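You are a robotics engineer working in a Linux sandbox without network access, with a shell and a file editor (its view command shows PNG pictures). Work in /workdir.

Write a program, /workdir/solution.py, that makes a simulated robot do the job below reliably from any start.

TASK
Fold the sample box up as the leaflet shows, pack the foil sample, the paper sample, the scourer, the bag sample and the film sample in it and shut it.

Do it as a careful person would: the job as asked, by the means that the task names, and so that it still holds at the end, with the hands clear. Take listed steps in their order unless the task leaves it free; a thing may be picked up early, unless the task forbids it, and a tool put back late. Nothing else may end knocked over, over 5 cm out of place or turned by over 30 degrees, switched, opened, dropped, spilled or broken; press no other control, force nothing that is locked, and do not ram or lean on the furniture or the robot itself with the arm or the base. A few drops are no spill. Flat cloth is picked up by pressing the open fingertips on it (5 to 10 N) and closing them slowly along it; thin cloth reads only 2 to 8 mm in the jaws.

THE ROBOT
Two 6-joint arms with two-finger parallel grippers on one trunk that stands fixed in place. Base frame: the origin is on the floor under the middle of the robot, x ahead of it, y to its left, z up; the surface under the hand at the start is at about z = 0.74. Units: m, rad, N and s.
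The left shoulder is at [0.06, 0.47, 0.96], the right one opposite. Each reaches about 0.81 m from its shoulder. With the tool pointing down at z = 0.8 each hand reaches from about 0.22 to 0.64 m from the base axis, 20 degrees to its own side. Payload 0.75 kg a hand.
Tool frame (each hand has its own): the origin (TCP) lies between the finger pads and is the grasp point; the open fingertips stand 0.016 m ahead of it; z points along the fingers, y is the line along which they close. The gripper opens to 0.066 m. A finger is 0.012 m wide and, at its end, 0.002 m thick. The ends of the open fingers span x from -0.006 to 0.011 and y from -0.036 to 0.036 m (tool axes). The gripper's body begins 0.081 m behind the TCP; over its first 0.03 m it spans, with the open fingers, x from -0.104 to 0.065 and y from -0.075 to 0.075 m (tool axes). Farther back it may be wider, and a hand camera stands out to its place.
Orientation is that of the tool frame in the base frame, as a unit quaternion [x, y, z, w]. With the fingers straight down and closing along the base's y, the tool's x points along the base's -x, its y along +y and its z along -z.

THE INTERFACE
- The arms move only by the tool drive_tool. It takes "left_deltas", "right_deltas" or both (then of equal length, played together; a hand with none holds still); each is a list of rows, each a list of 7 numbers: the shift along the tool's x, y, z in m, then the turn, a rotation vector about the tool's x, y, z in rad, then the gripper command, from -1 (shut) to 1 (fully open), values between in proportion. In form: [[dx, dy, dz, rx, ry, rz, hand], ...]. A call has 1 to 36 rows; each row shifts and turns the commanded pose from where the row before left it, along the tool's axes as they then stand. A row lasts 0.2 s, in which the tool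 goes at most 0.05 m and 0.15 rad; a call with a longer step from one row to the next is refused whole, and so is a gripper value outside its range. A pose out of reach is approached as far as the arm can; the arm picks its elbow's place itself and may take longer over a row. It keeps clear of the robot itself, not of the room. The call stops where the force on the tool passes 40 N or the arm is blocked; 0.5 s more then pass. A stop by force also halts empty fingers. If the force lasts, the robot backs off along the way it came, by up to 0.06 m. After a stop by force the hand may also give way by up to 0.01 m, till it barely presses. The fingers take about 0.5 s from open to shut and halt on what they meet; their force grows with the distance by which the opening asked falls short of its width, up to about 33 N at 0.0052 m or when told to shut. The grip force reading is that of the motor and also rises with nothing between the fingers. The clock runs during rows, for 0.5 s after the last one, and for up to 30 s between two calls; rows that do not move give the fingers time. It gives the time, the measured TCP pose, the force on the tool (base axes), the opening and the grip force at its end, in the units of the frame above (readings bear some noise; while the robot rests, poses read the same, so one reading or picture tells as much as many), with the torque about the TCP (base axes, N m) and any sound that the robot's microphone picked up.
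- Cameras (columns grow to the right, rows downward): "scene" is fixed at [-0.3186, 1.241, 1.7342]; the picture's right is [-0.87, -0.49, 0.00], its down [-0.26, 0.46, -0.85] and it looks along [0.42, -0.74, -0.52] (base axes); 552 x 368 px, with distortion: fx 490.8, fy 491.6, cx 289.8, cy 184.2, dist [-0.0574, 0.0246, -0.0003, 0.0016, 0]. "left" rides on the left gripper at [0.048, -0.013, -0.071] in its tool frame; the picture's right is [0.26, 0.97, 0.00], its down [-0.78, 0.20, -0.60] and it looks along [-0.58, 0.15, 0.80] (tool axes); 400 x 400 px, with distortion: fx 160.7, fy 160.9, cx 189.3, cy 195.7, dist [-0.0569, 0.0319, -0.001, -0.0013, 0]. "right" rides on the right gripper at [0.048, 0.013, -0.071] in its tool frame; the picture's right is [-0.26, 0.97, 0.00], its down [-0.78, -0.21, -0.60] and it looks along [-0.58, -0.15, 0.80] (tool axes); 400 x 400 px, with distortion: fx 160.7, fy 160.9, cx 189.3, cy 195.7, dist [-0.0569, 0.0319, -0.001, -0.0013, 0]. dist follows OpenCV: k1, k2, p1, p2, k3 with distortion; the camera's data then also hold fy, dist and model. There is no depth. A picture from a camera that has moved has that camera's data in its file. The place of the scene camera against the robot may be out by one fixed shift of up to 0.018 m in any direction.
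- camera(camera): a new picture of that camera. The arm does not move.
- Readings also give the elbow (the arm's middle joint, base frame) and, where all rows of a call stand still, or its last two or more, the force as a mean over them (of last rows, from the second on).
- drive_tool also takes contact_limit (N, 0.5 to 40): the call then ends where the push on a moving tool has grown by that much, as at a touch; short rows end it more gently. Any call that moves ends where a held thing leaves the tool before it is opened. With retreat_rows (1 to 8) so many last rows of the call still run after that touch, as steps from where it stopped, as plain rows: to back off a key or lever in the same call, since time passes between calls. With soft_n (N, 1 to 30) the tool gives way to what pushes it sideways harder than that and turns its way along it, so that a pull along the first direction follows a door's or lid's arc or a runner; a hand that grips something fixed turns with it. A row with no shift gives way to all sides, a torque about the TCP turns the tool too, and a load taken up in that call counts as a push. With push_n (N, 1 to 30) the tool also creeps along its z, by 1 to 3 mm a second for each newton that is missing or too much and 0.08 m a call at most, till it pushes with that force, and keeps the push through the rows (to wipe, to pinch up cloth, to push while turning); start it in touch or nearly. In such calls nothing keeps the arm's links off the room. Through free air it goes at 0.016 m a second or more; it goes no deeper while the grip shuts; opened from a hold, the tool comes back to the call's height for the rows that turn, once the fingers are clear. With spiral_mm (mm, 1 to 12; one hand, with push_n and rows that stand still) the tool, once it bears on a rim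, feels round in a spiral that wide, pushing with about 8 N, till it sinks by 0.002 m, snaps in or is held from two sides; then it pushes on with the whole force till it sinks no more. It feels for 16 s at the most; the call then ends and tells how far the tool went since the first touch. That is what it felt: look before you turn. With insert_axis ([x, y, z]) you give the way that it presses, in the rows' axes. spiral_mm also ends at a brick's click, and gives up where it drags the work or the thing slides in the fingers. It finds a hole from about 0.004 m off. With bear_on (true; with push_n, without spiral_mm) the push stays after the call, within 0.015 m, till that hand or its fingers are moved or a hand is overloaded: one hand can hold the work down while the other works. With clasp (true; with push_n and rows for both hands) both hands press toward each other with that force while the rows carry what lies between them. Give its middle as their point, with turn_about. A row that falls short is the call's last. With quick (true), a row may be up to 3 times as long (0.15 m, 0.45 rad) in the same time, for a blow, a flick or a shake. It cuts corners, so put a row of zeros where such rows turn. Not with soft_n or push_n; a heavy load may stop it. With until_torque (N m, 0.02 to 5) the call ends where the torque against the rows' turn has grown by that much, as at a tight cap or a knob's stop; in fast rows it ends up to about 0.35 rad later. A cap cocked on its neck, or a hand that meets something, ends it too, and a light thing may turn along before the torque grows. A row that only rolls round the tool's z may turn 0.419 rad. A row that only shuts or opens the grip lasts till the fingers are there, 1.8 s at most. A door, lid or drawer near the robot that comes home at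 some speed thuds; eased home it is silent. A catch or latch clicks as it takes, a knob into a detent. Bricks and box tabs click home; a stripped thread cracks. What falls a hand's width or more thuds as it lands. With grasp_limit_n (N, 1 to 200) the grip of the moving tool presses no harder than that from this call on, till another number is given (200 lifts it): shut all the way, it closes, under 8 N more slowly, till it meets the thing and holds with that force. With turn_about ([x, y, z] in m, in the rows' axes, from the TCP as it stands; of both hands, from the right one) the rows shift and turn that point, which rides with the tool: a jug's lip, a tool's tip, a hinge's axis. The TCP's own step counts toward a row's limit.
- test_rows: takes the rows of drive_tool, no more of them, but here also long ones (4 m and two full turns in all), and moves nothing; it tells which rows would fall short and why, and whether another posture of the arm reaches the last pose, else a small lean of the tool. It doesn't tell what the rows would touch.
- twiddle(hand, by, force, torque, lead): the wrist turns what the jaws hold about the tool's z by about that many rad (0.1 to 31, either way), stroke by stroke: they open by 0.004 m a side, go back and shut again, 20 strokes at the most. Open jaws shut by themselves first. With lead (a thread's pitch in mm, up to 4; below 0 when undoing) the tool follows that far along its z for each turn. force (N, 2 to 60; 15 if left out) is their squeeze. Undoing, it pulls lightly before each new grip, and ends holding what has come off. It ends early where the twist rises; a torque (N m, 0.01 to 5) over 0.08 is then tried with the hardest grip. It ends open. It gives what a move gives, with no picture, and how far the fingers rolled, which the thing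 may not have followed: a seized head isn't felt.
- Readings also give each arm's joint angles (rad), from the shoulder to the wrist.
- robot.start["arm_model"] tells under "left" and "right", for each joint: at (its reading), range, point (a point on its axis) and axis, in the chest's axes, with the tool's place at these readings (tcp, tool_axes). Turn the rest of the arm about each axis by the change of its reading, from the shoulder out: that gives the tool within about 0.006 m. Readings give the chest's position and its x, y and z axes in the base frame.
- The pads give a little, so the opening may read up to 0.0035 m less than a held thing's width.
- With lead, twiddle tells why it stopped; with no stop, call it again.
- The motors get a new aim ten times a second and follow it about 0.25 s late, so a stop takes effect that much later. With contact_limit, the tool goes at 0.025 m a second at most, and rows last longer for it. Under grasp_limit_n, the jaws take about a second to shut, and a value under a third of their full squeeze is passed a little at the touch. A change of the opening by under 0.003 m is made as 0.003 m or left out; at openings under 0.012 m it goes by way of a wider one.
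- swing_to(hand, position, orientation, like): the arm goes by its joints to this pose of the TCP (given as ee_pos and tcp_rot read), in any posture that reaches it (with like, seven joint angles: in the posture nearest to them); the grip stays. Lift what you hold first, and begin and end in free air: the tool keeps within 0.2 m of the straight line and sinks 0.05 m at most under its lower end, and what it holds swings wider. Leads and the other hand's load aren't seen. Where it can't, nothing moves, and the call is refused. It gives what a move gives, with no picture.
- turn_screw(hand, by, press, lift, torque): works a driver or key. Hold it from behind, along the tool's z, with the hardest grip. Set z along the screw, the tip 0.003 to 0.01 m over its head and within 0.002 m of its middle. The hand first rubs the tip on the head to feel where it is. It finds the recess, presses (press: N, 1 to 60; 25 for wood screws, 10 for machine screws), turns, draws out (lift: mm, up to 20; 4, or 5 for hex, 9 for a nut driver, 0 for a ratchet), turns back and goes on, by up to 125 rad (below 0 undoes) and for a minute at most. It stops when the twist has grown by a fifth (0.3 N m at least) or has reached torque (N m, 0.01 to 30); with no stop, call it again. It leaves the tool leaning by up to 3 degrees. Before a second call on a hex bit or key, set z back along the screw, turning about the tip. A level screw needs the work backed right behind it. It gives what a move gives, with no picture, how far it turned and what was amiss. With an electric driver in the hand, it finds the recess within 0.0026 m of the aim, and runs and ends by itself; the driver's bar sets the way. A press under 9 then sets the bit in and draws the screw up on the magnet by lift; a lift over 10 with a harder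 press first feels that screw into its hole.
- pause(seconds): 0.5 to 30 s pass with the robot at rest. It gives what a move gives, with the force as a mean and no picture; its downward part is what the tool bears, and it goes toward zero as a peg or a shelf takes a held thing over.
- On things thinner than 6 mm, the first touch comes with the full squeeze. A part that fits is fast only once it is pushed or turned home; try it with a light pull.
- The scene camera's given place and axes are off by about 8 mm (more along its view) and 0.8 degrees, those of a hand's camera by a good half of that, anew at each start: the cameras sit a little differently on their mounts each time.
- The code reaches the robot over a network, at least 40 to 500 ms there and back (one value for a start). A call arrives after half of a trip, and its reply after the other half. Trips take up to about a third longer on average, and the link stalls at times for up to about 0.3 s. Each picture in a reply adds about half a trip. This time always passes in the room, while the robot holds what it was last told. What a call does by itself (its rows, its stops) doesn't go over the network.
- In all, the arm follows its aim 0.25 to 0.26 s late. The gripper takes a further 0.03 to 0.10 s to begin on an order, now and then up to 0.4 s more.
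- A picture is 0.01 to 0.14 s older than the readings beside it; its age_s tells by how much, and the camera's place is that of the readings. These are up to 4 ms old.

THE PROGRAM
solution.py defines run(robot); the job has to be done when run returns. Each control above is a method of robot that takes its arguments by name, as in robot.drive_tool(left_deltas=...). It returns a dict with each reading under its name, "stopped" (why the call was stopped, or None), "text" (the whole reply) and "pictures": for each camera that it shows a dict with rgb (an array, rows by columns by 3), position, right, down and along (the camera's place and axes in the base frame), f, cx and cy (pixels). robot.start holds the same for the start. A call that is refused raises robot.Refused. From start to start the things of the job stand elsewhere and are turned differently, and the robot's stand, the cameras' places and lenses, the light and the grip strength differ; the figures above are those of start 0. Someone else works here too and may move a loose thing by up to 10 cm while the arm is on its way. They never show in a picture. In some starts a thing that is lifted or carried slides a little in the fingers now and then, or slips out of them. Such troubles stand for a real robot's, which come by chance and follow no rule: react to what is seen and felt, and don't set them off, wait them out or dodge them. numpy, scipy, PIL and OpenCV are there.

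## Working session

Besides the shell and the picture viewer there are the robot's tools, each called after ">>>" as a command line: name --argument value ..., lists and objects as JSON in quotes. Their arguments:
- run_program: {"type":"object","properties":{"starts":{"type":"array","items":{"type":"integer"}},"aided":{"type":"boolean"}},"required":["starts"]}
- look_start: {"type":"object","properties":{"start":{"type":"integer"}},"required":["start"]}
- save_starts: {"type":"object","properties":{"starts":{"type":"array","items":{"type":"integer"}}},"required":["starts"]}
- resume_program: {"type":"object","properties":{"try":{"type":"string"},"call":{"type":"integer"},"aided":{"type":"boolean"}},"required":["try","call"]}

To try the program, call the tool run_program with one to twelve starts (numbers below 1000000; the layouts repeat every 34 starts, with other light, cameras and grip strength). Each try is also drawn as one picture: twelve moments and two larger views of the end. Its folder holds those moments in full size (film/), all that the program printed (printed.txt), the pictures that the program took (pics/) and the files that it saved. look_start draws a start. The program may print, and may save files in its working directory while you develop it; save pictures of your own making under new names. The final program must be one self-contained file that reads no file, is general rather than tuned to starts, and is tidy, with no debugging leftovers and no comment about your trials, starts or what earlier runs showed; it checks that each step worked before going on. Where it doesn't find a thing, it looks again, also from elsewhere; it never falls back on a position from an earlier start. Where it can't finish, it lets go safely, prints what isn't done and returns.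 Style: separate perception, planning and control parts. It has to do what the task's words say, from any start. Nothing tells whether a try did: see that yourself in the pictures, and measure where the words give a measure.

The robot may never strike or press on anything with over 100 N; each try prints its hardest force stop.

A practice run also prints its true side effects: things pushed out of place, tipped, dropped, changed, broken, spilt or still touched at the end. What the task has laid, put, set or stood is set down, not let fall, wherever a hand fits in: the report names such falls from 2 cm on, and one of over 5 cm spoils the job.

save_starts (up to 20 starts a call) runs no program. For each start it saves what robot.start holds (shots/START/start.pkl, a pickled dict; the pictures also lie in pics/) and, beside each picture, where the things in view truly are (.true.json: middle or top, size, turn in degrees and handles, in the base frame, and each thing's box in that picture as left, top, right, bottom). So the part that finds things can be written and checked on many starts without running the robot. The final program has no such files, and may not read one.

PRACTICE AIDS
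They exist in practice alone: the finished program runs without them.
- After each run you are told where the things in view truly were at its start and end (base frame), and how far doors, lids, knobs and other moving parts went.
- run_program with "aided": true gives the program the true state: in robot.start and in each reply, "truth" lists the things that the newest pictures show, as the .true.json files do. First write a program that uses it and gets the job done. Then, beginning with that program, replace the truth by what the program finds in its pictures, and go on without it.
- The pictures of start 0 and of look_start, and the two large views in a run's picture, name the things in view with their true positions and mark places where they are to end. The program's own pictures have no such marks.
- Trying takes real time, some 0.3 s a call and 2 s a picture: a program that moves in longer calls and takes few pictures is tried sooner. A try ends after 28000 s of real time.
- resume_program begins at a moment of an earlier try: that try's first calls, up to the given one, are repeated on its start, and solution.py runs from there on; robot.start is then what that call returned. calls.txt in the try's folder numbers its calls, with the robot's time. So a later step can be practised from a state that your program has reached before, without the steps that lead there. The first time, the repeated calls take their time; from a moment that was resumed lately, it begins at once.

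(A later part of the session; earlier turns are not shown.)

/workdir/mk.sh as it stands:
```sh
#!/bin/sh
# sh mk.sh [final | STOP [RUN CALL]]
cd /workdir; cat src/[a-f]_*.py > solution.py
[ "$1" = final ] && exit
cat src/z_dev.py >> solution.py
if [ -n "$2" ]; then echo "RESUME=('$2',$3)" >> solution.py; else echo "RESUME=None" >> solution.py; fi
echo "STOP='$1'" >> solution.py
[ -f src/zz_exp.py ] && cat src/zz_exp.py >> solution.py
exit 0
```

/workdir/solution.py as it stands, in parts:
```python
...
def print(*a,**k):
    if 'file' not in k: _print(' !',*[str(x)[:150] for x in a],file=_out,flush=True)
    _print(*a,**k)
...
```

```bash
cd /workdir && cat dev/dry2.py | head -120; nproc
```

```text
"""dry run of src on a kinematic mock: python3 dev/dry2.py LAYOUT... [-v]"""
exec(open('/workdir/dev/lib.py').read())
V='-v' in sys.argv
def spheres(L,q,gap,arm=True):
    S=[]
    for k in (1,-1):
        y=gap/2
        S+=[(4,k*(y+2),11,5.5),(4,k*(y+4),0,8),(3,k*(y+7),-14,12),(3,k*(y+10),-30,17)]+[(x,k*(y+12),z,17) for x in (-10,14) for z in (-48,-66)]
    S+=[(x,y,-88,16) for x in (-12,12) for y in np.linspace(-62,62,7)]
    S+=[(55,0,-82,24),(33,0,-90,20),(-70,0,-108,28),(-95,0,-120,30),(-45,0,-100,22),(-12,0,-125,36),(-12,0,-160,36),(0,0,-200,40)]
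    S=np.array(S,float); T,J,_=L.chain(q); P=apply(T,S[:,:3]); r=S[:,3]
    P=np.vstack([P]+[J[3]+(J[2]-J[3])*t for t in np.linspace(.1,1,8)]); r=np.r_[r,[36]*8]
    return P,r
def caller():
    f=sys._getframe(); names=[]
    while f:
        names.append(f.f_code.co_name); f=f.f_back
    skip={'caller','chk','put','drive_tool','swing_to','call','drive','move_together','move','follow','stay','descend','action','until','<lambda>','<module>','main','note','<listcomp>','<genexpr>'}
    return '<'.join([n for n in names if n not in skip][:4])
class Mock:
    class Refused(Exception): pass
    def __init__(s,n):
        st=pickle.load(open(f'/workdir/shots/{n}/start.pkl','rb')); s.start=st; s.r=dict(st); s.L={h:Linkage(h) for h in HANDS}
        s.q={h:np.delete(np.array(st[h+'_joint angles']),2) for h in HANDS}
        s.cmd={h:frame(Rotation.from_quat(st[h+'_tcp_rot']).as_matrix(),np.array(st[h+'_ee_pos'])*1000) for h in HANDS}; s.t=0; s.n=0; s.notes={}; s.job=None; s.hold={h:0 for h in HANDS}
    def note(s,what,val):
        k=(s.job.step,caller(),what); s.notes[k]=min(s.notes.get(k,1e9),val)
    def put(s,h):
        q=s.L[h].joints_for(s.cmd[h],s.q[h])
        if q is None: s.note('REACH '+h,0); return
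        s.q[h]=q; s.r[h+'_joint angles']=np.insert(q,2,0); s.r[h+'_ee_pos']=s.cmd[h][:3,3]/1000; s.r[h+'_tcp_rot']=Rotation.from_matrix(s.cmd[h][:3,:3]).as_quat(); s.chk(h)
        if s.L[h].room(q)<0.1: s.note('limit '+h+str(np.minimum(q-Linkage.LIMITS[0],Linkage.LIMITS[1]-q).argmin()),s.L[h].room(q))
        if s.L[h].stretch(s.cmd[h])>584: s.note('stretch '+h,-s.L[h].stretch(s.cmd[h]))
    def chk(s,h,free=False):
        (P,r),(Q,t)=[spheres(s.L[k],s.q[k],s.r[k+'_finger_gap']*1000) for k in HANDS]; d=(np.linalg.norm(P[:,None]-Q,axis=2)-r[:,None]-t).min()
        s.least=min(getattr(s,'least',999),d)
        if d<(40 if free else 22): s.note('apart '+h,d)
        j=s.job; G=apply(s.L[h].read_pose(s.q[h]),gripper_points(round(s.r[h+'_finger_gap']*1000)))
        if 1:
            d=clearances(G,FURNITURE[1:]+[LEAFLET,wall_obstacle(find_wall(0))]).min()
            if d<5: s.note('furn '+h,d)
            if j.step_k>1 and not any(w in caller() for w in ('pick_up','set_down','carry')):
                d=clearances(G,j.sample_obstacles(getattr(j,'kind',None))).min()
                if d<(25 if free else 10): s.note('sample '+h,d)
            if free or 'glide' in caller():
                d=clearances(G,box_obstacles(j.box)+FURNITURE[:1]).min()
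                if d<18: s.note('box '+h,d)
    def rep(s): s.n+=1; return {**s.r,'stopped':None,'text':'heard: click' if 'latch_front' in caller() else '','time':s.t}
    def drive_tool(s,left_deltas=None,right_deltas=None,**k):
        for i in range(len(left_deltas or right_deltas)):
          for h,rows in (('left',left_deltas),('right',right_deltas)):
            if rows:
                r=rows[i]; assert np.linalg.norm(r[:3])<=.05 and np.linalg.norm(r[3:6])<=.15 and len(rows)<=36
                q0=s.q[h]; s.cmd[h]=s.cmd[h]@frame(turned(r[3:6]),np.array(r[:3])*1000); s.put(h)
                if np.abs(s.q[h]-q0).max()>0.45: s.note('jump '+h,-np.abs(s.q[h]-q0).max())
                g=(r[6]+1)*.033; c=caller(); s.r[h+'_grasp_force']=5
                if 'pick_up' in c and g<.001: s.hold[h]=s.job.kind.width/1000
                if g>.001: s.hold[h]=0
                s.r[h+'_finger_gap']=max(g,s.hold[h]) if 'lift' not in c and 'twist' not in c else .062 if 'lift' in c else max(g,.003)
        s.t+=0.5+0.2*len(left_deltas or right_deltas); return s.rep()
    def swing_to(s,hand,position,orientation,like=None):
        s.cmd[hand]=frame(Rotation.from_quat(orientation).as_matrix(),np.array(position)*1000); q0,q1=s.q[hand],np.delete(np.array(like),2)
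        a,b=s.L[hand].read_pose(q0)[:3,3],s.cmd[hand][:3,3]
        for u in np.linspace(0,1,int(np.abs(q1-q0).max()/.12)+3)[1:]:
            s.q[hand]=q0+(q1-q0)*u; s.chk(hand,True); p=s.L[hand].read_pose(s.q[hand])[:3,3]
            if p[2]<min(a[2],b[2])-40: s.note('sink '+hand,p[2]-min(a[2],b[2]))
            off=np.linalg.norm(p-a-(b-a)*np.clip((p-a)@(b-a)/((b-a)@(b-a)+1e-9),0,1))
            if off>170: s.note('wide '+hand,-off)
        s.put(hand); s.t+=1+np.abs(q1-q0).max(); return s.rep()
    def camera(s,camera): s.t+=.5; return s.rep()
    def pause(s,seconds): return s.rep()
exec(open('/workdir/dev/fake.py').read())
def main(n):
    global T
    T=truth0(n); T['n']=n; m=Mock(n); job=m.job=Job(m); t0=time.time(); ev=job.events=[]
    T.setdefault('scourer',dict(centre=[.43,-.5,.75],yaw=30))
    try:
        for k,(name,step) in enumerate(job.steps()):
            job.step,job.step_k=name,k; step()
    except Trouble as e: ev.append('FAILED %s: %s'%(name,e))
    print(n,'t%.0f calls %d cpu %.0f'%(m.t,m.n,time.time()-t0),*ev); return m.notes
allnotes={}
for n in [] if 'LIB' in globals() else [int(a) for a in sys.argv[1:] if a.isdigit()] or range(34):
    for k,v in main(n).items(): allnotes.setdefault(k,[]).append((v,n))
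for k,v in allnotes.items(): print(k[0][:26],'|',k[1],'|',k[2],'%.2f'%min(v)[0] if abs(min(v)[0])<3 else '%.0f'%min(v)[0],[n for _,n in sorted(v)][:4],len(v))
2
```

```bash
cd /workdir && sh mk.sh final && (timeout 560 python3 dev/dry2.py $(seq 0 16) > tmp/o1 2>&1 & timeout 560 python3 dev/dry2.py $(seq 17 33) > tmp/o2 2>&1; wait); cut -c1-220 tmp/o1 tmp/o2
python3 - <<'E'
import ast,re
s=open('/workdir/solution.py').read()
t=ast.parse(s)
names=set()
for n in ast.walk(t):
    if isinstance(n,(ast.FunctionDef,ast.ClassDef)): names.add(n.name)
    if isinstance(n,ast.Name) and isinstance(n.ctx,ast.Store): names.add(n.id)
    if isinstance(n,ast.Attribute) and isinstance(n.ctx,ast.Store): names.add(n.attr)
    if isinstance(n,ast.arg): names.add(n.arg)
    if isinstance(n,ast.alias): names.add(n.name)
print([n for n in names if len(re.findall(r'\b'+re.escape(n)+r'\b',s))<2])
for f in ast.walk(t):
    if isinstance(f,ast.FunctionDef):
        st={n.id for n in ast.walk(f) if isinstance(n,ast.Name) and isinstance(n.ctx,ast.Store)}|{a.arg for a in f.args.args}
        ld={n.id for n in ast.walk(f) if isinstance(n,ast.Name) and isinstance(n.ctx,ast.Load)}
        u=st-ld-{'_','self'}
        if u: print(f.name,u)
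E
```

```text
0 t989 calls 618 cpu 10 fi~0.0 fo~0.0 fo>2.4 pa>1.1 sc>2.0 ba>1.0 fi>0.7
1 t1006 calls 637 cpu 12 fi~0.0 ba~0.8 fo~0.4 fo>2.4 pa>1.2 sc>2.3 ba>1.0 fi>0.7
2 t1008 calls 637 cpu 12 fi~0.3 ba~0.3 fo>2.4 pa~7.9 pa>1.1 sc>2.0 ba>1.0 fi>0.7
3 t985 calls 616 cpu 10 pa~3.4 fo~0.2 fo>2.4 pa>1.1 sc>2.0 ba>1.0 fi>0.7
4 t985 calls 618 cpu 13 fi~0.0 ba~0.6 fo>2.4 pa>4.1 sc>2.0 ba>1.0 fi>0.7
5 t985 calls 618 cpu 10 fi~0.0 ba~0.8 fo>2.4 pa>1.1 sc>2.0 ba>1.0 fi>0.7
6 t983 calls 618 cpu 10 ba~0.1 fo~0.0 fo>2.4 pa>1.1 sc>2.5 ba>1.0 fi>0.7
7 t990 calls 619 cpu 10 ba~0.0 pa~0.0 fo>2.4 pa>1.1 sc>3.4 ba>1.0 fi>0.7
8 t939 calls 579 cpu 8 fo>2.4 pa>1.1 sc>2.4 ba>1.0 fi>0.7
9 t1065 calls 659 cpu 13 fi~0.0 ba~0.8 fo~0.0 fo>2.4 pa~13.1 pa>1.1 sc>2.0 ba>1.0 fi>0.7
10 t987 calls 618 cpu 10 ba~0.8 pa~0.0 fo>2.4 pa>1.1 sc>2.0 ba>1.0 fi>0.7
11 t979 calls 618 cpu 10 fi~0.0 ba~0.1 fo>2.4 pa>1.2 sc>2.0 ba>1.0 fi>0.7
12 t968 calls 601 cpu 9 fi~0.0 fo>2.4 pa>1.1 sc>2.6 ba>1.0 fi>0.7
13 t1016 calls 637 cpu 12 fi~0.0 ba~0.0 pa~0.0 fo>2.4 pa>1.1 sc>2.0 ba>1.0 fi>0.7
14 t953 calls 597 cpu 8 fo~8.2 fo>2.4 pa>1.1 sc>2.0 ba>1.0 fi>0.8
15 t993 calls 617 cpu 10 pa~0.0 fo~0.0 fo>2.4 pa>1.1 sc>2.0 ba>1.0 fi>0.8
16 t994 calls 619 cpu 9 fi~0.0 fo>2.4 pa~5.3 pa>1.1 sc>2.0 ba>1.0 fi>0.7
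fold up the far side | lift<placed_action<_until<work | stretch left -584 [0, 1, 2, 3] 17
fold up the far side | swing<box_views<look<placed_action | apart left 27 [0, 1, 2, 3] 17
crease the lid's wings and | swing<box_views<look<placed_action | apart right 38 [0, 1, 2, 3] 17
17 t985 calls 618 cpu 11 fi~0.0 ba~0.8 fo>2.4 pa>1.1 sc>2.0 ba>1.0 fi>0.7
18 t1014 calls 637 cpu 12 fi~0.3 ba~0.8 pa~0.0 fo>2.4 pa>1.1 sc>2.0 ba>1.0 fi>0.7
19 t985 calls 620 cpu 12 fi~0.0 ba~0.8 fo>2.4 pa>1.1 sc>2.0 ba>1.0 fi>0.7
20 t983 calls 618 cpu 11 ba~0.8 pa~0.0 fo>2.4 pa>1.1 sc>2.0 ba>1.0 fi>0.7
21 t995 calls 619 cpu 12 fi~0.0 ba~0.0 fo>2.7 pa>1.1 sc>2.0 ba>1.0 fi>0.7
22 t951 calls 597 cpu 9 fo~0.0 fo>2.4 pa>4.0 sc>2.0 ba>1.0 fi>0.7
23 t932 calls 578 cpu 8 fo>2.4 pa>2.5 sc>3.3 ba>1.0 fi>0.7
24 t1019 calls 638 cpu 11 fi~0.0 ba~0.3 pa~0.0 fo>2.4 pa>1.1 sc>3.0 ba>1.0 fi>0.7
25 t997 calls 618 cpu 10 pa~2.0 fo~0.0 fo>2.4 pa>1.1 sc>2.0 ba>1.0 fi>0.7
26 t1010 calls 638 cpu 11 ba~0.0 fo~0.0 fo>2.4 pa~7.1 pa>1.1 sc>2.2 ba>1.0 fi>0.7
27 t983 calls 617 cpu 9 fo~0.0 fo>2.4 pa~3.1 pa>1.1 sc>2.0 ba>1.0 fi>0.7
28 t983 calls 618 cpu 10 ba~0.7 pa~6.3 fo>2.4 pa>1.1 sc>2.0 ba>1.0 fi>0.7
29 t956 calls 599 cpu 10 ba~0.0 fo>2.4 pa>1.1 sc>2.0 ba>1.0 fi>0.7
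30 t977 calls 618 cpu 10 fi~0.0 ba~0.8 fo>2.4 pa>1.1 sc>2.0 ba>1.0 fi>0.7
31 t936 calls 580 cpu 8 fo>2.4 pa>1.1 sc>3.7 ba>1.0 fi>2.9
32 t1005 calls 637 cpu 12 fi~0.0 ba~0.8 fo~0.8 fo>2.4 pa>1.1 sc>2.0 ba>1.0 fi>0.7
33 t994 calls 620 cpu 10 ba~0.8 pa~0.0 fo>2.4 pa>1.1 sc>2.0 ba>1.0 fi>0.7
fold up the far side | lift<placed_action<_until<work | stretch left -584 [17, 18, 19, 20] 17
fold up the far side | swing<box_views<look<placed_action | apart left 27 [17, 18, 19, 20] 17
crease the lid's wings and | swing<box_views<look<placed_action | apart right 38 [17, 18, 19, 20] 17
pack the scourer | glide<set_down<carry<_c | furn right 1.13 [20] 1
['run', 'numpy']
```

```bash
cd /workdir && sh mk.sh final && cp -r src tmp/src_100 && grep -n -i "truth\|pickle\|open(" solution.py; wc solution.py
```

```text
 2043 11833 97705 solution.py
```

>>> run_program --starts '[204,206,208,213,215,218,220,224,228,230,232,235]'

```text
start 204: the program ran to its end; ended at 1042 s after 673 calls; force stops 0; side effects: none; picture: runs/100_start204/film.png
truly, at the start (base frame, m): sample box middle [0.411, 0.006, 0.741], turned -156.0 degrees; foil sample middle [0.556, 0.268, 0.751], turned 87.0 degrees; sample box inside top [0.411, 0.005, 0.743], turned -156.0 degrees; paper sample middle [0.346, 0.368, 0.751], turned -34.0 degrees; scourer middle [0.46, -0.527, 0.751], turned -113.0 degrees; bag sample middle [0.34, -0.399, 0.753], turned 0.0 degrees; film sample middle [0.501, -0.401, 0.753], turned -14.0 degrees; sample box front wall middle [0.363, 0.113, 0.741], turned to -0.0 degrees (shut 90.0, open 0.0); sample box wall top middle [0.35, 0.141, 0.741], turned to -0.0 degrees (shut 90.0, open 0.0); sample box right front ear middle [0.239, 0.056, 0.741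], turned to -0.0 degrees (shut 90.0, open 0.0); sample box right side middle [0.286, -0.049, 0.741], turned to 0.0 degrees (shut 90.0, open 0.0); sample box inner wall middle [0.338, 0.169, 0.741], turned to -0.0 degrees (shut 90.0, open 0.0); sample box right lid wing middle [0.39, -0.257, 0.741], turned to 0.0 degrees (shut 90.0, open 0.0); sample box left front ear middle [0.488, 0.167, 0.741], turned to -0.0 degrees (shut 90.0, open 0.0); sample box back wall middle [0.458, -0.1, 0.741], turned to -0.0 degrees (shut 90.0, open 0.0); sample box left side middle [0.535, 0.062, 0.741], turned to 0.0 degrees (shut 90.0, open 0.0)
truly, at the end (base frame, m): sample box middle [0.394, 0.036, 0.741], turned -180.0 degrees; foil sample middle [0.457, 0.022, 0.754], turned 90.0 degrees; sample box inside top [0.394, 0.034, 0.743], turned -180.0 degrees; paper sample middle [0.411, 0.025, 0.754], turned 91.0 degrees; sample box wall top middle [0.394, 0.122, 0.797], turned to 77.5 degrees (shut 90.0, open 0.0); sample box front wall middle [0.394, 0.125, 0.769], turned to 89.7 degrees (shut 90.0, open 0.0); sample box inner wall middle [0.394, 0.118, 0.771], turned to 102.8 degrees (shut 90.0, open 0.0); sample box lid flap middle [0.394, 0.114, 0.772], turned to 85.7 degrees (shut 90.0, open 0.0); sample box back wall middle [0.394, -0.054, 0.769], turned to 87.7 degrees (shut 90.0, open 0.0); sample box right back ear middle [0.315, -0.05, 0.769], turned to 89.5 degrees (shut 90.0, open 0.0); sample box lid middle [0.394, 0.029, 0.796], turned to 92.8 degrees (shut 90.0, open 0.0); sample box left back ear middle [0.474, -0.05, 0.769], turned to 89.5 degrees (shut 90.0, open 0.0); sample box right lid wing middle [0.29, 0.032, 0.774], turned to 89.0 degrees (shut 90.0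, open 0.0); sample box right side middle [0.285, 0.036, 0.769], turned to 89.8 degrees (shut 90.0, open 0.0); sample box left lid wing middle [0.5, 0.032, 0.774], turned to 88.2 degrees (shut 90.0, open 0.0); sample box left side middle [0.503, 0.036, 0.769], turned to 89.9 degrees (shut 90.0, open 0.0)
truly, parts that move: sample box front wall turns from 90 (shut) to 0 (open) degrees: -0 at the start, -0.1 to 90.6 on the way, 89.7 at the end; sample box wall top turns from 90 (shut) to 0 (open) degrees: -0 at the start, -0 to 82.6 on the way, 77.5 at the end; sample box right front ear turns from 90 (shut) to 0 (open) degrees: -0 at the start, -74.2 to 172 on the way, 89.6 at the end; sample box right side turns from 90 (shut) to 0 (open) degrees: 0 at the start, 0 to 160 on the way, 89.8 at the end; sample box inner wall turns from 90 (shut) to 0 (open) degrees: -0 at the start, -0.1 to 133.9 on the way, 102.8 at the end; sample box right lid wing turns from 90 (shut) to 0 (open) degrees: 0 at the start, 0 to 169.4 on the way, 89 at the end; sample box left front ear turns from 90 (shut) to 0 (open) degrees: -0 at the start, -73.4 to 172 on the way, 89.6 at the end; sample box back wall turns from 90 (shut) to 0 (open) degrees: -0 at the start, -0 to 90.5 on the way, 87.7 at the end
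The box is folded, packed and shut.

start 206: the program ran to its end; ended at 1235 s after 737 calls; force stops 0; side effects: none; picture: runs/100_start206/film.png
truly, at the start (base frame, m): sample box middle [0.392, 0.086, 0.741], turned 163.0 degrees; foil sample middle [0.501, 0.388, 0.751], turned 111.0 degrees; sample box inside top [0.391, 0.084, 0.743], turned 163.0 degrees; paper sample middle [0.678, 0.3, 0.751], turned 80.0 degrees; scourer middle [0.605, -0.472, 0.751], turned -37.0 degrees; bag sample middle [0.425, -0.301, 0.753], turned 14.0 degrees; film sample middle [0.582, -0.354, 0.753], turned 24.0 degrees; sample box lid middle [0.325, -0.133, 0.741], turned to 0.0 degrees (shut 90.0, open 0.0); sample box lid flap middle [0.294, -0.235, 0.741], turned to 0.0 degrees (shut 90.0, open 0.0); sample box back wall middle [0.358, -0.026, 0.741], turned to -0.0 degrees (shut 90.0, open 0.0); sample box right side middle [0.261, 0.125, 0.741], turned to 0.0 degrees (shut 90.0, open 0.0); sample box right lid wing middle [0.204, -0.099, 0.741], turned to 0.0 degrees (shut 90.0, open 0.0); sample box left lid wing middle [0.445, -0.173, 0.741], turned to 0.0 degrees (shut 90.0, open 0.0); sample box right back ear middle [0.228, 0.015, 0.741], turned to 0.0 degrees (shut 90.0, open 0.0); sample box right front ear middle [0.295, 0.235, 0.741], turned to -0.0 degrees (shut 90.0, open 0.0); sample box left back ear middle [0.489, -0.064, 0.741], turned to 0.0 degrees (shut 90.0, open 0.0)
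truly, at the end (base frame, m): sample box middle [0.396, 0.029, 0.741], turned 179.0 degrees; foil sample middle [0.459, 0.014, 0.754], turned 89.0 degrees; sample box inside top [0.396, 0.028, 0.743], turned 179.0 degrees; paper sample middle [0.414, 0.014, 0.754], turned 89.0 degrees; sample box wall top middle [0.397, 0.115, 0.797], turned to 83.0 degrees (shut 90.0, open 0.0); sample box front wall middle [0.397, 0.119, 0.769], turned to 89.6 degrees (shut 90.0, open 0.0); sample box inner wall middle [0.397, 0.112, 0.77], turned to 97.4 degrees (shut 90.0, open 0.0); sample box back wall middle [0.394, -0.061, 0.769], turned to 87.7 degrees (shut 90.0, open 0.0); sample box right back ear middle [0.314, -0.055, 0.769], turned to 89.5 degrees (shut 90.0, open 0.0); sample box lid middle [0.396, 0.022, 0.795], turned to 92.9 degrees (shut 90.0, open 0.0); sample box left back ear middle [0.473, -0.058, 0.769], turned to 89.5 degrees (shut 90.0, open 0.0); sample box right lid wing middle [0.291, 0.027, 0.774], turned to 89.7 degrees (shut 90.0, open 0.0); sample box right side middle [0.287, 0.032, 0.769], turned to 89.8 degrees (shut 90.0, open 0.0); sample box left lid wing middle [0.501, 0.023, 0.774], turned to 88.2 degrees (shut 90.0, open 0.0); sample box left side middle [0.505, 0.027, 0.769], turned to 90.3 degrees (shut 90.0, open 0.0)
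truly, parts that move: sample box lid turns from 90 (shut) to 0 (open) degrees: 0 at the start, -1.5 to 92.9 on the way, 92.9 at the end; sample box lid flap turns from 90 (shut) to 0 (open) degrees: 0 at the start, 0 to 113.5 on the way, 85.6 at the end; sample box back wall turns from 90 (shut) to 0 (open) degrees: -0 at the start, -0.2 to 90.5 on the way, 87.7 at the end; sample box right side turns from 90 (shut) to 0 (open) degrees: 0 at the start, 0 to 159.6 on the way, 89.8 at the end; sample box right lid wing turns from 90 (shut) to 0 (open) degrees: 0 at the start, 0 to 170.9 on the way, 89.7 at the end; sample box left lid wing turns from 90 (shut) to 0 (open) degrees: 0 at the start, 0 to 170.6 on the way, 88.2 at the end; sample box right back ear turns from 90 (shut) to 0 (open) degrees: 0 at the start, -70.4 to 172 on the way, 89.5 at the end; sample box right front ear turns from 90 (shut) to 0 (open) degrees: -0 at the start, -70.4 to 172 on the way, 89.6 at the end
The box is folded, packed and shut.

start 208: the program ran to its end; ended at 1237 s after 679 calls; force stops 0; side effects: none; picture: runs/100_start208/film.png
truly, at the start (base frame, m): sample box middle [0.425, 0.038, 0.741], turned -170.0 degrees; foil sample middle [0.396, 0.367, 0.751], turned -46.0 degrees; sample box inside top [0.425, 0.036, 0.743], turned -170.0 degrees; paper sample middle [0.649, 0.372, 0.751], turned 109.0 degrees; scourer middle [0.499, -0.458, 0.751], turned -72.0 degrees; bag sample middle [0.337, -0.403, 0.753], turned -35.0 degrees; film sample middle [0.531, -0.353, 0.753], turned 2.0 degrees; sample box right lid wing middle [0.339, -0.212, 0.741], turned to 0.0 degrees (shut 90.0, open 0.0); sample box right front ear middle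 [0.271, 0.129, 0.741], turned to -0.0 degrees (shut 90.0, open 0.0); sample box front wall middle [0.406, 0.153, 0.741], turned to -0.0 degrees (shut 90.0, open 0.0); sample box wall top middle [0.4, 0.183, 0.741], turned to -0.0 degrees (shut 90.0, open 0.0); sample box right side middle [0.29, 0.015, 0.741], turned to 0.0 degrees (shut 90.0, open 0.0); sample box lid middle [0.463, -0.187, 0.741], turned to 0.0 degrees (shut 90.0, open 0.0); sample box inner wall middle [0.395, 0.213, 0.741], turned to -0.0 degrees (shut 90.0, open 0.0); sample box right back ear middle [0.31, -0.098, 0.741], turned to 0.0 degrees (shut 90.0, open 0.0); sample box lid flap middle [0.481, -0.293, 0.741], turned to 0.0 degrees (shut 90.0, open 0.0)
truly, at the end (base frame, m): sample box middle [0.39, 0.035, 0.741], turned 180.0 degrees; foil sample middle [0.453, 0.022, 0.754], turned 89.0 degrees; sample box inside top [0.39, 0.033, 0.743], turned 180.0 degrees; paper sample middle [0.405, 0.022, 0.754], turned 90.0 degrees; sample box wall top middle [0.39, 0.121, 0.797], turned to 81.2 degrees (shut 90.0, open 0.0); sample box front wall middle [0.39, 0.124, 0.769], turned to 89.6 degrees (shut 90.0, open 0.0); sample box inner wall middle [0.39, 0.118, 0.77], turned to 99.2 degrees (shut 90.0, open 0.0); sample box lid flap middle [0.39, 0.113, 0.771], turned to 85.6 degrees (shut 90.0, open 0.0); sample box back wall middle [0.39, -0.055, 0.769], turned to 87.7 degrees (shut 90.0, open 0.0); sample box right back ear middle [0.31, -0.051, 0.769], turned to 89.6 degrees (shut 90.0, open 0.0); sample box lid middle [0.39, 0.028, 0.796], turned to 92.9 degrees (shut 90.0, open 0.0); sample box left back ear middle [0.469, -0.051, 0.768], turned to 89.5 degrees (shut 90.0, open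 0.0); sample box right lid wing middle [0.285, 0.031, 0.774], turned to 88.1 degrees (shut 90.0, open 0.0); sample box right side middle [0.281, 0.035, 0.769], turned to 89.4 degrees (shut 90.0, open 0.0); sample box left lid wing middle [0.495, 0.031, 0.774], turned to 89.8 degrees (shut 90.0, open 0.0); sample box left side middle [0.499, 0.035, 0.769], turned to 91.3 degrees (shut 90.0, open 0.0)
truly, parts that move: sample box right lid wing turns from 90 (shut) to 0 (open) degrees: 0 at the start, 0 to 164.3 on the way, 88.1 at the end; sample box right front ear turns from 90 (shut) to 0 (open) degrees: -0 at the start, -75.3 to 172 on the way, 89.6 at the end; sample box front wall turns from 90 (shut) to 0 (open) degrees: -0 at the start, -0.1 to 90.5 on the way, 89.6 at the end; sample box wall top turns from 90 (shut) to 0 (open) degrees: -0 at the start, -0 to 85.3 on the way, 81.2 at the end; sample box right side turns from 90 (shut) to 0 (open) degrees: 0 at the start, 0 to 160.7 on the way, 89.4 at the end; sample box lid turns from 90 (shut) to 0 (open) degrees: 0 at the start, -1.3 to 92.9 on the way, 92.9 at the end; sample box inner wall turns from 90 (shut) to 0 (open) degrees: -0 at the start, -0.1 to 127.9 on the way, 99.2 at the end; sample box right back ear turns from 90 (shut) to 0 (open) degrees: 0 at the start, -75.3 to 172 on the way, 89.6 at the end
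The box is folded, packed and shut.

start 213: the program ran to its end; ended at 1289 s after 886 calls; force stops 3, the hardest at 40 N; side effects: none; picture: runs/100_start213/film.png
truly, at the start (base frame, m): sample box middle [0.411, 0.014, 0.741], turned 150.0 degrees; foil sample middle [0.361, 0.324, 0.751], turned 128.0 degrees; sample box inside top [0.41, 0.012, 0.743], turned 150.0 degrees; paper sample middle [0.702, 0.248, 0.751], turned -119.0 degrees; scourer middle [0.424, -0.505, 0.751], turned -111.0 degrees; bag sample middle [0.341, -0.37, 0.753], turned 3.0 degrees; film sample middle [0.523, -0.39, 0.753], turned 21.0 degrees; sample box left lid wing middle [0.404, -0.25, 0.741], turned to 0.0 degrees (shut 90.0, open 0.0); sample box lid middle [0.297, -0.184, 0.741], turned to -0.0 degrees (shut 90.0, open 0.0); sample box left back ear middle [0.472, -0.154, 0.741], turned to 0.0 degrees (shut 90.0, open 0.0); sample box back wall middle [0.353, -0.087, 0.741], turned to -0.0 degrees (shut 90.0, open 0.0); sample box lid flap middle [0.243, -0.277, 0.741], turned to 0.0 degrees (shut 90.0, open 0.0); sample box right side middle [0.293, 0.082, 0.741], turned to 0.0 degrees (shut 90.0, open 0.0); sample box right lid wing middle [0.186, -0.124, 0.741], turned to 0.0 degrees (shut 90.0, open 0.0); sample box right back ear middle [0.235, -0.018, 0.741], turned to 0.0 degrees (shut 90.0, open 0.0); sample box right front ear middle [0.351, 0.182, 0.741], turned to -0.0 degrees (shut 90.0, open 0.0)
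truly, at the end (base frame, m): sample box middle [0.393, 0.033, 0.741], turned 180.0 degrees; foil sample middle [0.458, 0.021, 0.754], turned -91.0 degrees; sample box inside top [0.393, 0.031, 0.743], turned 180.0 degrees; paper sample middle [0.411, 0.017, 0.754], turned -90.0 degrees; sample box wall top middle [0.394, 0.119, 0.797], turned to 84.1 degrees (shut 90.0, open 0.0); sample box front wall middle [0.394, 0.122, 0.769], turned to 89.6 degrees (shut 90.0, open 0.0); sample box inner wall middle [0.394, 0.115, 0.77], turned to 96.3 degrees (shut 90.0, open 0.0); sample box lid flap middle [0.393, 0.111, 0.771], turned to 85.8 degrees (shut 90.0, open 0.0); sample box back wall middle [0.392, -0.058, 0.769], turned to 87.9 degrees (shut 90.0, open 0.0); sample box right back ear middle [0.312, -0.052, 0.769], turned to 90.9 degrees (shut 90.0, open 0.0); sample box lid middle [0.393, 0.026, 0.796], turned to 92.8 degrees (shut 90.0, open 0.0); sample box left back ear middle [0.472, -0.053, 0.769], turned to 90.9 degrees (shut 90.0, open 0.0); sample box right lid wing middle [0.288, 0.029, 0.774], turned to 88.1 degrees (shut 90.0, open 0.0); sample box right side middle [0.284, 0.033, 0.769], turned to 89.4 degrees (shut 90.0, open 0.0); sample box left side middle [0.502, 0.032, 0.769], turned to 89.4 degrees (shut 90.0, open 0.0)
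truly, parts that move: sample box left lid wing turns from 90 (shut) to 0 (open) degrees: 0 at the start, 0 to 172 on the way, 88.8 at the end; sample box lid turns from 90 (shut) to 0 (open) degrees: -0 at the start, -1.3 to 92.8 on the way, 92.8 at the end; sample box left back ear turns from 90 (shut) to 0 (open) degrees: 0 at the start, -48.6 to 172 on the way, 90.9 at the end; sample box back wall turns from 90 (shut) to 0 (open) degrees: -0 at the start, -0.1 to 90.5 on the way, 87.9 at the end; sample box lid flap turns from 90 (shut) to 0 (open) degrees: 0 at the start, 0 to 111.7 on the way, 85.8 at the end; sample box right side turns from 90 (shut) to 0 (open) degrees: 0 at the start, 0 to 159 on the way, 89.4 at the end; sample box right lid wing turns from 90 (shut) to 0 (open) degrees: 0 at the start, 0 to 170.1 on the way, 88.1 at the end; sample box right back ear turns from 90 (shut) to 0 (open) degrees: 0 at the start, -67.8 to 172 on the way, 90.9 at the end
Backing off: stopped in row 3 (left hand): the force on the tool passed its limit at 40 N (the readings are from after the stop); the commanded pose is now the measured one
Backing off: stopped in row 3 (left hand): the force on the tool passed its limit at 40 N (the readings are from after the stop); the commanded pose is now the measured one
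Backing off: stopped in row 3 (left hand): the force on the tool passed its limit at 40 N (the readings are from after the stop); the commanded pose is now the measured one
Backing off: the paper sample has slipped out
Backing off: the jaws missed the paper sample
The box is folded, packed and shut.

start 215: the program ran to its end; ended at 1080 s after 676 calls; force stops 0; side effects: none; picture: runs/100_start215/film.png
truly, at the start (base frame, m): sample box middle [0.398, 0.075, 0.741], turned 175.0 degrees; foil sample middle [0.374, 0.401, 0.751], turned 176.0 degrees; sample box inside top [0.398, 0.073, 0.743], turned 175.0 degrees; paper sample middle [0.626, 0.31, 0.751], turned -31.0 degrees; scourer middle [0.331, -0.442, 0.751], turned -58.0 degrees; bag sample middle [0.344, -0.331, 0.753], turned -2.0 degrees; film sample middle [0.547, -0.335, 0.753], turned 11.0 degrees; sample box right side middle [0.262, 0.088, 0.741], turned to 0.0 degrees (shut 90.0, open 0.0); sample box lid middle [0.377, -0.152, 0.741], turned to 0.0 degrees (shut 90.0, open 0.0); sample box right lid wing middle [0.251, -0.144, 0.741], turned to 0.0 degrees (shut 90.0, open 0.0); sample box front wall middle [0.409, 0.191, 0.741], turned to -0.0 degrees (shut 90.0, open 0.0); sample box back wall middle [0.387, -0.041, 0.741], turned to -0.0 degrees (shut 90.0, open 0.0); sample box right front ear middle [0.272, 0.202, 0.741], turned to -0.0 degrees (shut 90.0, open 0.0); sample box lid flap middle [0.368, -0.259, 0.741], turned to 0.0 degrees (shut 90.0, open 0.0); sample box right back ear middle [0.252, -0.027, 0.741], turned to 0.0 degrees (shut 90.0, open 0.0); sample box wall top middle [0.411, 0.222, 0.741], turned to -0.0 degrees (shut 90.0, open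 0.0)
truly, at the end (base frame, m): sample box middle [0.391, 0.037, 0.741], turned -179.0 degrees; foil sample middle [0.459, 0.028, 0.754], turned -89.0 degrees; sample box inside top [0.391, 0.035, 0.743], turned -179.0 degrees; paper sample middle [0.411, 0.02, 0.754], turned -89.0 degrees; sample box wall top middle [0.39, 0.123, 0.797], turned to 83.5 degrees (shut 90.0, open 0.0); sample box front wall middle [0.39, 0.126, 0.769], turned to 89.6 degrees (shut 90.0, open 0.0); sample box inner wall middle [0.39, 0.12, 0.77], turned to 96.9 degrees (shut 90.0, open 0.0); sample box back wall middle [0.392, -0.053, 0.769], turned to 87.7 degrees (shut 90.0, open 0.0); sample box right back ear middle [0.312, -0.049, 0.769], turned to 89.6 degrees (shut 90.0, open 0.0); sample box lid middle [0.391, 0.03, 0.795], turned to 93.0 degrees (shut 90.0, open 0.0); sample box left back ear middle [0.472, -0.048, 0.769], turned to 89.6 degrees (shut 90.0, open 0.0); sample box right lid wing middle [0.287, 0.032, 0.774], turned to 89.5 degrees (shut 90.0, open 0.0); sample box right side middle [0.282, 0.036, 0.769], turned to 89.4 degrees (shut 90.0, open 0.0); sample box left lid wing middle [0.496, 0.034, 0.774], turned to 88.1 degrees (shut 90.0, open 0.0); sample box left side middle [0.5, 0.038, 0.769], turned to 89.4 degrees (shut 90.0, open 0.0)
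truly, parts that move: sample box right side turns from 90 (shut) to 0 (open) degrees: 0 at the start, 0 to 161.2 on the way, 89.4 at the end; sample box lid turns from 90 (shut) to 0 (open) degrees: 0 at the start, -1.3 to 93 on the way, 93 at the end; sample box right lid wing turns from 90 (shut) to 0 (open) degrees: 0 at the start, 0 to 170.8 on the way, 89.5 at the end; sample box front wall turns from 90 (shut) to 0 (open) degrees: -0 at the start, -0.1 to 90.5 on the way, 89.6 at the end; sample box back wall turns from 90 (shut) to 0 (open) degrees: -0 at the start, -0.1 to 90.6 on the way, 87.7 at the end; sample box right front ear turns from 90 (shut) to 0 (open) degrees: -0 at the start, -76.7 to 172 on the way, 89.6 at the end; sample box lid flap turns from 90 (shut) to 0 (open) degrees: 0 at the start, 0 to 111.3 on the way, 85.5 at the end; sample box right back ear turns from 90 (shut) to 0 (open) degrees: 0 at the start, -76.7 to 172 on the way, 89.6 at the end
The box is folded, packed and shut.

start 218: the program ran to its end; ended at 1071 s after 680 calls; force stops 0; side effects: none; picture: runs/100_start218/film.png
truly, at the start (base frame, m): sample box middle [0.349, -0.032, 0.741], turned -161.0 degrees; foil sample middle [0.655, 0.224, 0.751], turned 69.0 degrees; sample box inside top [0.349, -0.034, 0.743], turned -161.0 degrees; paper sample middle [0.396, 0.402, 0.751], turned -28.0 degrees; scourer middle [0.436, -0.463, 0.751], turned 99.0 degrees; bag sample middle [0.281, -0.409, 0.753], turned -23.0 degrees; film sample middle [0.612, -0.38, 0.753], turned 26.0 degrees; sample box lid middle [0.423, -0.248, 0.741], turned to 0.0 degrees (shut 90.0, open 0.0); sample box wall top middle [0.301, 0.108, 0.741],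 turned to -0.0 degrees (shut 90.0, open 0.0); sample box front wall middle [0.311, 0.079, 0.741], turned to -0.0 degrees (shut 90.0, open 0.0); sample box lid flap middle [0.458, -0.349, 0.741], turned to 0.0 degrees (shut 90.0, open 0.0); sample box inner wall middle [0.291, 0.136, 0.741], turned to -0.0 degrees (shut 90.0, open 0.0); sample box left front ear middle [0.44, 0.121, 0.741], turned to -0.0 degrees (shut 90.0, open 0.0); sample box right lid wing middle [0.305, -0.292, 0.741], turned to 0.0 degrees (shut 90.0, open 0.0); sample box left lid wing middle [0.543, -0.21, 0.741], turned to 0.0 degrees (shut 90.0, open 0.0); sample box back wall middle [0.387, -0.142, 0.741], turned to -0.0 degrees (shut 90.0, open 0.0)
truly, at the end (base frame, m): sample box middle [0.39, 0.034, 0.741], turned 180.0 degrees; foil sample middle [0.455, 0.02, 0.754], turned 90.0 degrees; sample box inside top [0.39, 0.032, 0.743], turned 180.0 degrees; paper sample middle [0.409, 0.021, 0.754], turned 90.0 degrees; sample box wall top middle [0.39, 0.12, 0.797], turned to 80.8 degrees (shut 90.0, open 0.0); sample box front wall middle [0.39, 0.123, 0.769], turned to 89.6 degrees (shut 90.0, open 0.0); sample box inner wall middle [0.39, 0.116, 0.771], turned to 99.6 degrees (shut 90.0, open 0.0); sample box back wall middle [0.389, -0.056, 0.769], turned to 87.8 degrees (shut 90.0, open 0.0); sample box right back ear middle [0.309, -0.052, 0.769], turned to 89.7 degrees (shut 90.0, open 0.0); sample box lid middle [0.39, 0.027, 0.795], turned to 93.0 degrees (shut 90.0, open 0.0); sample box left back ear middle [0.469, -0.053, 0.769], turned to 89.7 degrees (shut 90.0, open 0.0); sample box right lid wing middle [0.285, 0.03, 0.774], turned to 89.8 degrees (shut 90.0, open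 0.0); sample box right side middle [0.28, 0.034, 0.769], turned to 89.4 degrees (shut 90.0, open 0.0); sample box left lid wing middle [0.495, 0.029, 0.774], turned to 88.5 degrees (shut 90.0, open 0.0); sample box left side middle [0.499, 0.033, 0.769], turned to 89.4 degrees (shut 90.0, open 0.0); guide bar middle [0.539, 0.619, 0.751], turned 0.0 degrees
truly, parts that move: sample box lid turns from 90 (shut) to 0 (open) degrees: 0 at the start, -1.6 to 93 on the way, 93 at the end; sample box wall top turns from 90 (shut) to 0 (open) degrees: -0 at the start, -0.5 to 82.7 on the way, 80.8 at the end; sample box front wall turns from 90 (shut) to 0 (open) degrees: -0 at the start, -0.5 to 90.6 on the way, 89.6 at the end; sample box lid flap turns from 90 (shut) to 0 (open) degrees: 0 at the start, 0 to 114.3 on the way, 85.5 at the end; sample box inner wall turns from 90 (shut) to 0 (open) degrees: -0 at the start, -0.1 to 123.4 on the way, 99.6 at the end; sample box left front ear turns from 90 (shut) to 0 (open) degrees: -0 at the start, -31.7 to 172 on the way, 89.6 at the end; sample box right lid wing turns from 90 (shut) to 0 (open) degrees: 0 at the start, 0 to 171.9 on the way, 89.8 at the end; sample box left lid wing turns from 90 (shut) to 0 (open) degrees: 0 at the start, 0 to 172 on the way, 88.5 at the end
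The box is folded, packed and shut.

start 220: the program ran to its end; ended at 1250 s after 656 calls; force stops 0; side effects: none; picture: runs/100_start220/film.png
truly, at the start (base frame, m): sample box middle [0.402, 0.037, 0.741], turned 170.0 degrees; foil sample middle [0.356, 0.351, 0.751], turned -23.0 degrees; sample box inside top [0.402, 0.035, 0.743], turned 170.0 degrees; paper sample middle [0.646, 0.303, 0.751], turned -113.0 degrees; scourer middle [0.498, -0.539, 0.751], turned -155.0 degrees; bag sample middle [0.322, -0.408, 0.753], turned 6.0 degrees; film sample middle [0.526, -0.401, 0.753], turned -36.0 degrees; sample box lid middle [0.363, -0.188, 0.741], turned to 0.0 degrees (shut 90.0, open 0.0); sample box lid flap middle [0.345, -0.294, 0.741], turned to 0.0 degrees (shut 90.0, open 0.0); sample box right side middle [0.267, 0.06, 0.741], turned to 0.0 degrees (shut 90.0, open 0.0); sample box front wall middle [0.422, 0.152, 0.741], turned to -0.0 degrees (shut 90.0, open 0.0); sample box right lid wing middle [0.239, -0.17, 0.741], turned to 0.0 degrees (shut 90.0, open 0.0); sample box right front ear middle [0.287, 0.173, 0.741], turned to -0.0 degrees (shut 90.0, open 0.0); sample box back wall middle [0.382, -0.078, 0.741], turned to -0.0 degrees (shut 90.0, open 0.0); sample box wall top middle [0.427, 0.182, 0.741], turned to -0.0 degrees (shut 90.0, open 0.0); sample box right back ear middle [0.248, -0.053, 0.741], turned to 0.0 degrees (shut 90.0, open 0.0)
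truly, at the end (base frame, m): sample box middle [0.39, 0.03, 0.741], turned 179.0 degrees; foil sample middle [0.451, 0.017, 0.754], turned 89.0 degrees; sample box inside top [0.39, 0.029, 0.743], turned 179.0 degrees; paper sample middle [0.406, 0.015, 0.754], turned -91.0 degrees; sample box wall top middle [0.392, 0.116, 0.797], turned to 83.1 degrees (shut 90.0, open 0.0); sample box front wall middle [0.392, 0.12, 0.769], turned to 89.6 degrees (shut 90.0, open 0.0); sample box inner wall middle [0.392, 0.113, 0.77], turned to 97.3 degrees (shut 90.0, open 0.0); sample box lid flap middle [0.392, 0.108, 0.771], turned to 85.5 degrees (shut 90.0, open 0.0); sample box back wall middle [0.388, -0.06, 0.769], turned to 87.7 degrees (shut 90.0, open 0.0); sample box right back ear middle [0.308, -0.054, 0.769], turned to 89.5 degrees (shut 90.0, open 0.0); sample box lid middle [0.39, 0.023, 0.795], turned to 93.0 degrees (shut 90.0, open 0.0); sample box left back ear middle [0.468, -0.057, 0.769], turned to 89.5 degrees (shut 90.0, open 0.0); sample box right side middle [0.281, 0.033, 0.769], turned to 89.8 degrees (shut 90.0, open 0.0); sample box right lid wing middle [0.285, 0.029, 0.774], turned to 88.5 degrees (shut 90.0, open 0.0); sample box left lid wing middle [0.494, 0.024, 0.774], turned to 89.7 degrees (shut 90.0, open 0.0); sample box left side middle [0.499, 0.028, 0.769], turned to 89.9 degrees (shut 90.0, open 0.0)
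truly, parts that move: sample box lid turns from 90 (shut) to 0 (open) degrees: 0 at the start, -1.4 to 93 on the way, 93 at the end; sample box lid flap turns from 90 (shut) to 0 (open) degrees: 0 at the start, 0 to 109.4 on the way, 85.5 at the end; sample box right side turns from 90 (shut) to 0 (open) degrees: 0 at the start, 0 to 160.3 on the way, 89.8 at the end; sample box front wall turns from 90 (shut) to 0 (open) degrees: -0 at the start, -0.1 to 90.6 on the way, 89.6 at the end; sample box right lid wing turns from 90 (shut) to 0 (open) degrees: 0 at the start, 0 to 170.8 on the way, 88.5 at the end; sample box right front ear turns from 90 (shut) to 0 (open) degrees: -0 at the start, -73.8 to 172 on the way, 89.6 at the end; sample box back wall turns from 90 (shut) to 0 (open) degrees: -0 at the start, -0.1 to 90.5 on the way, 87.7 at the end; sample box wall top turns from 90 (shut) to 0 (open) degrees: -0 at the start, -0.3 to 85 on the way, 83.1 at the end
The box is folded, packed and shut.

start 224: the program ran to its end; ended at 1198 s after 719 calls; force stops 0; side effects: none; picture: runs/100_start224/film.png
truly, at the start (base frame, m): sample box middle [0.405, 0.01, 0.741], turned 177.0 degrees; foil sample middle [0.326, 0.369, 0.751], turned -108.0 degrees; sample box inside top [0.405, 0.008, 0.743], turned 177.0 degrees; paper sample middle [0.495, 0.33, 0.751], turned -129.0 degrees; scourer middle [0.661, -0.296, 0.751], turned -147.0 degrees; bag sample middle [0.339, -0.38, 0.753], turned -1.0 degrees; film sample middle [0.503, -0.413, 0.753], turned 35.0 degrees; sample box lid middle [0.394, -0.218, 0.741], turned to 0.0 degrees (shut 90.0, open 0.0); sample box back wall middle [0.399, -0.107, 0.741], turned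 to -0.0 degrees (shut 90.0, open 0.0); sample box right lid wing middle [0.268, -0.216, 0.741], turned to 0.0 degrees (shut 90.0, open 0.0); sample box front wall middle [0.41, 0.126, 0.741], turned to -0.0 degrees (shut 90.0, open 0.0); sample box right front ear middle [0.274, 0.131, 0.741], turned to -0.0 degrees (shut 90.0, open 0.0); sample box wall top middle [0.412, 0.157, 0.741], turned to -0.0 degrees (shut 90.0, open 0.0); sample box lid flap middle [0.389, -0.325, 0.741], turned to 0.0 degrees (shut 90.0, open 0.0); sample box right back ear middle [0.263, -0.099, 0.741], turned to 0.0 degrees (shut 90.0, open 0.0); sample box right side middle [0.268, 0.016, 0.741], turned to 0.0 degrees (shut 90.0, open 0.0)
truly, at the end (base frame, m): sample box middle [0.395, 0.029, 0.741], turned 179.0 degrees; foil sample middle [0.461, 0.017, 0.754], turned -92.0 degrees; sample box inside top [0.395, 0.027, 0.743], turned 179.0 degrees; paper sample middle [0.413, 0.013, 0.754], turned -90.0 degrees; sample box wall top middle [0.396, 0.115, 0.797], turned to 85.2 degrees (shut 90.0, open 0.0); sample box inner wall middle [0.396, 0.112, 0.77], turned to 95.2 degrees (shut 90.0, open 0.0); sample box back wall middle [0.394, -0.061, 0.769], turned to 87.8 degrees (shut 90.0, open 0.0); sample box right back ear middle [0.314, -0.056, 0.769], turned to 89.5 degrees (shut 90.0, open 0.0); sample box lid middle [0.395, 0.022, 0.795], turned to 93.5 degrees (shut 90.0, open 0.0); sample box left back ear middle [0.474, -0.058, 0.769], turned to 89.5 degrees (shut 90.0, open 0.0); sample box right side middle [0.286, 0.03, 0.769], turned to 89.6 degrees (shut 90.0, open 0.0); sample box right lid wing middle [0.29, 0.026, 0.773], turned to 88.9 degrees (shut 90.0, open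 0.0); sample box left side middle [0.504, 0.028, 0.769], turned to 89.6 degrees (shut 90.0, open 0.0)
truly, parts that move: sample box lid turns from 90 (shut) to 0 (open) degrees: 0 at the start, -1.2 to 93.5 on the way, 93.5 at the end; sample box back wall turns from 90 (shut) to 0 (open) degrees: -0 at the start, -0.1 to 90.5 on the way, 87.8 at the end; sample box right lid wing turns from 90 (shut) to 0 (open) degrees: 0 at the start, 0 to 172 on the way, 88.9 at the end; sample box front wall turns from 90 (shut) to 0 (open) degrees: -0 at the start, -0.1 to 90.5 on the way, 89.6 at the end; sample box right front ear turns from 90 (shut) to 0 (open) degrees: -0 at the start, -75 to 172 on the way, 89.6 at the end; sample box wall top turns from 90 (shut) to 0 (open) degrees: -0 at the start, -0.1 to 85.2 on the way, 85.2 at the end; sample box lid flap turns from 90 (shut) to 0 (open) degrees: 0 at the start, 0 to 109.8 on the way, 85.1 at the end; sample box right back ear turns from 90 (shut) to 0 (open) degrees: 0 at the start, -75 to 172 on the way, 89.5 at the end
The box is folded, packed and shut.

start 228: the program ran to its end; ended at 1204 s after 712 calls; force stops 0; side effects: none; picture: runs/100_start228/film.png
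truly, at the start (base frame, m): sample box middle [0.418, 0.033, 0.741], turned 146.0 degrees; foil sample middle [0.338, 0.438, 0.751], turned 160.0 degrees; sample box inside top [0.417, 0.031, 0.743], turned 146.0 degrees; paper sample middle [0.514, 0.288, 0.751], turned 160.0 degrees; scourer middle [0.59, -0.385, 0.751], turned -1.0 degrees; bag sample middle [0.386, -0.378, 0.753], turned -21.0 degrees; film sample middle [0.542, -0.295, 0.753], turned -4.0 degrees; sample box left lid wing middle [0.391, -0.23, 0.741], turned to 0.0 degrees (shut 90.0, open 0.0); sample box left back ear middle [0.465, -0.139, 0.741], turned to 0.0 degrees (shut 90.0, open 0.0); sample box right side middle [0.305, 0.11, 0.741], turned to 0.0 degrees (shut 90.0, open 0.0); sample box right front ear middle [0.37, 0.205, 0.741], turned to -0.0 degrees (shut 90.0, open 0.0); sample box right back ear middle [0.24, 0.015, 0.741], turned to 0.0 degrees (shut 90.0, open 0.0); sample box front wall middle [0.483, 0.129, 0.741], turned to -0.0 degrees (shut 90.0, open 0.0); sample box lid middle [0.289, -0.156, 0.741], turned to -0.0 degrees (shut 90.0, open 0.0); sample box back wall middle [0.352, -0.064, 0.741], turned to -0.0 degrees (shut 90.0, open 0.0); sample box wall top middle [0.501, 0.155, 0.741], turned to -0.0 degrees (shut 90.0, open 0.0)
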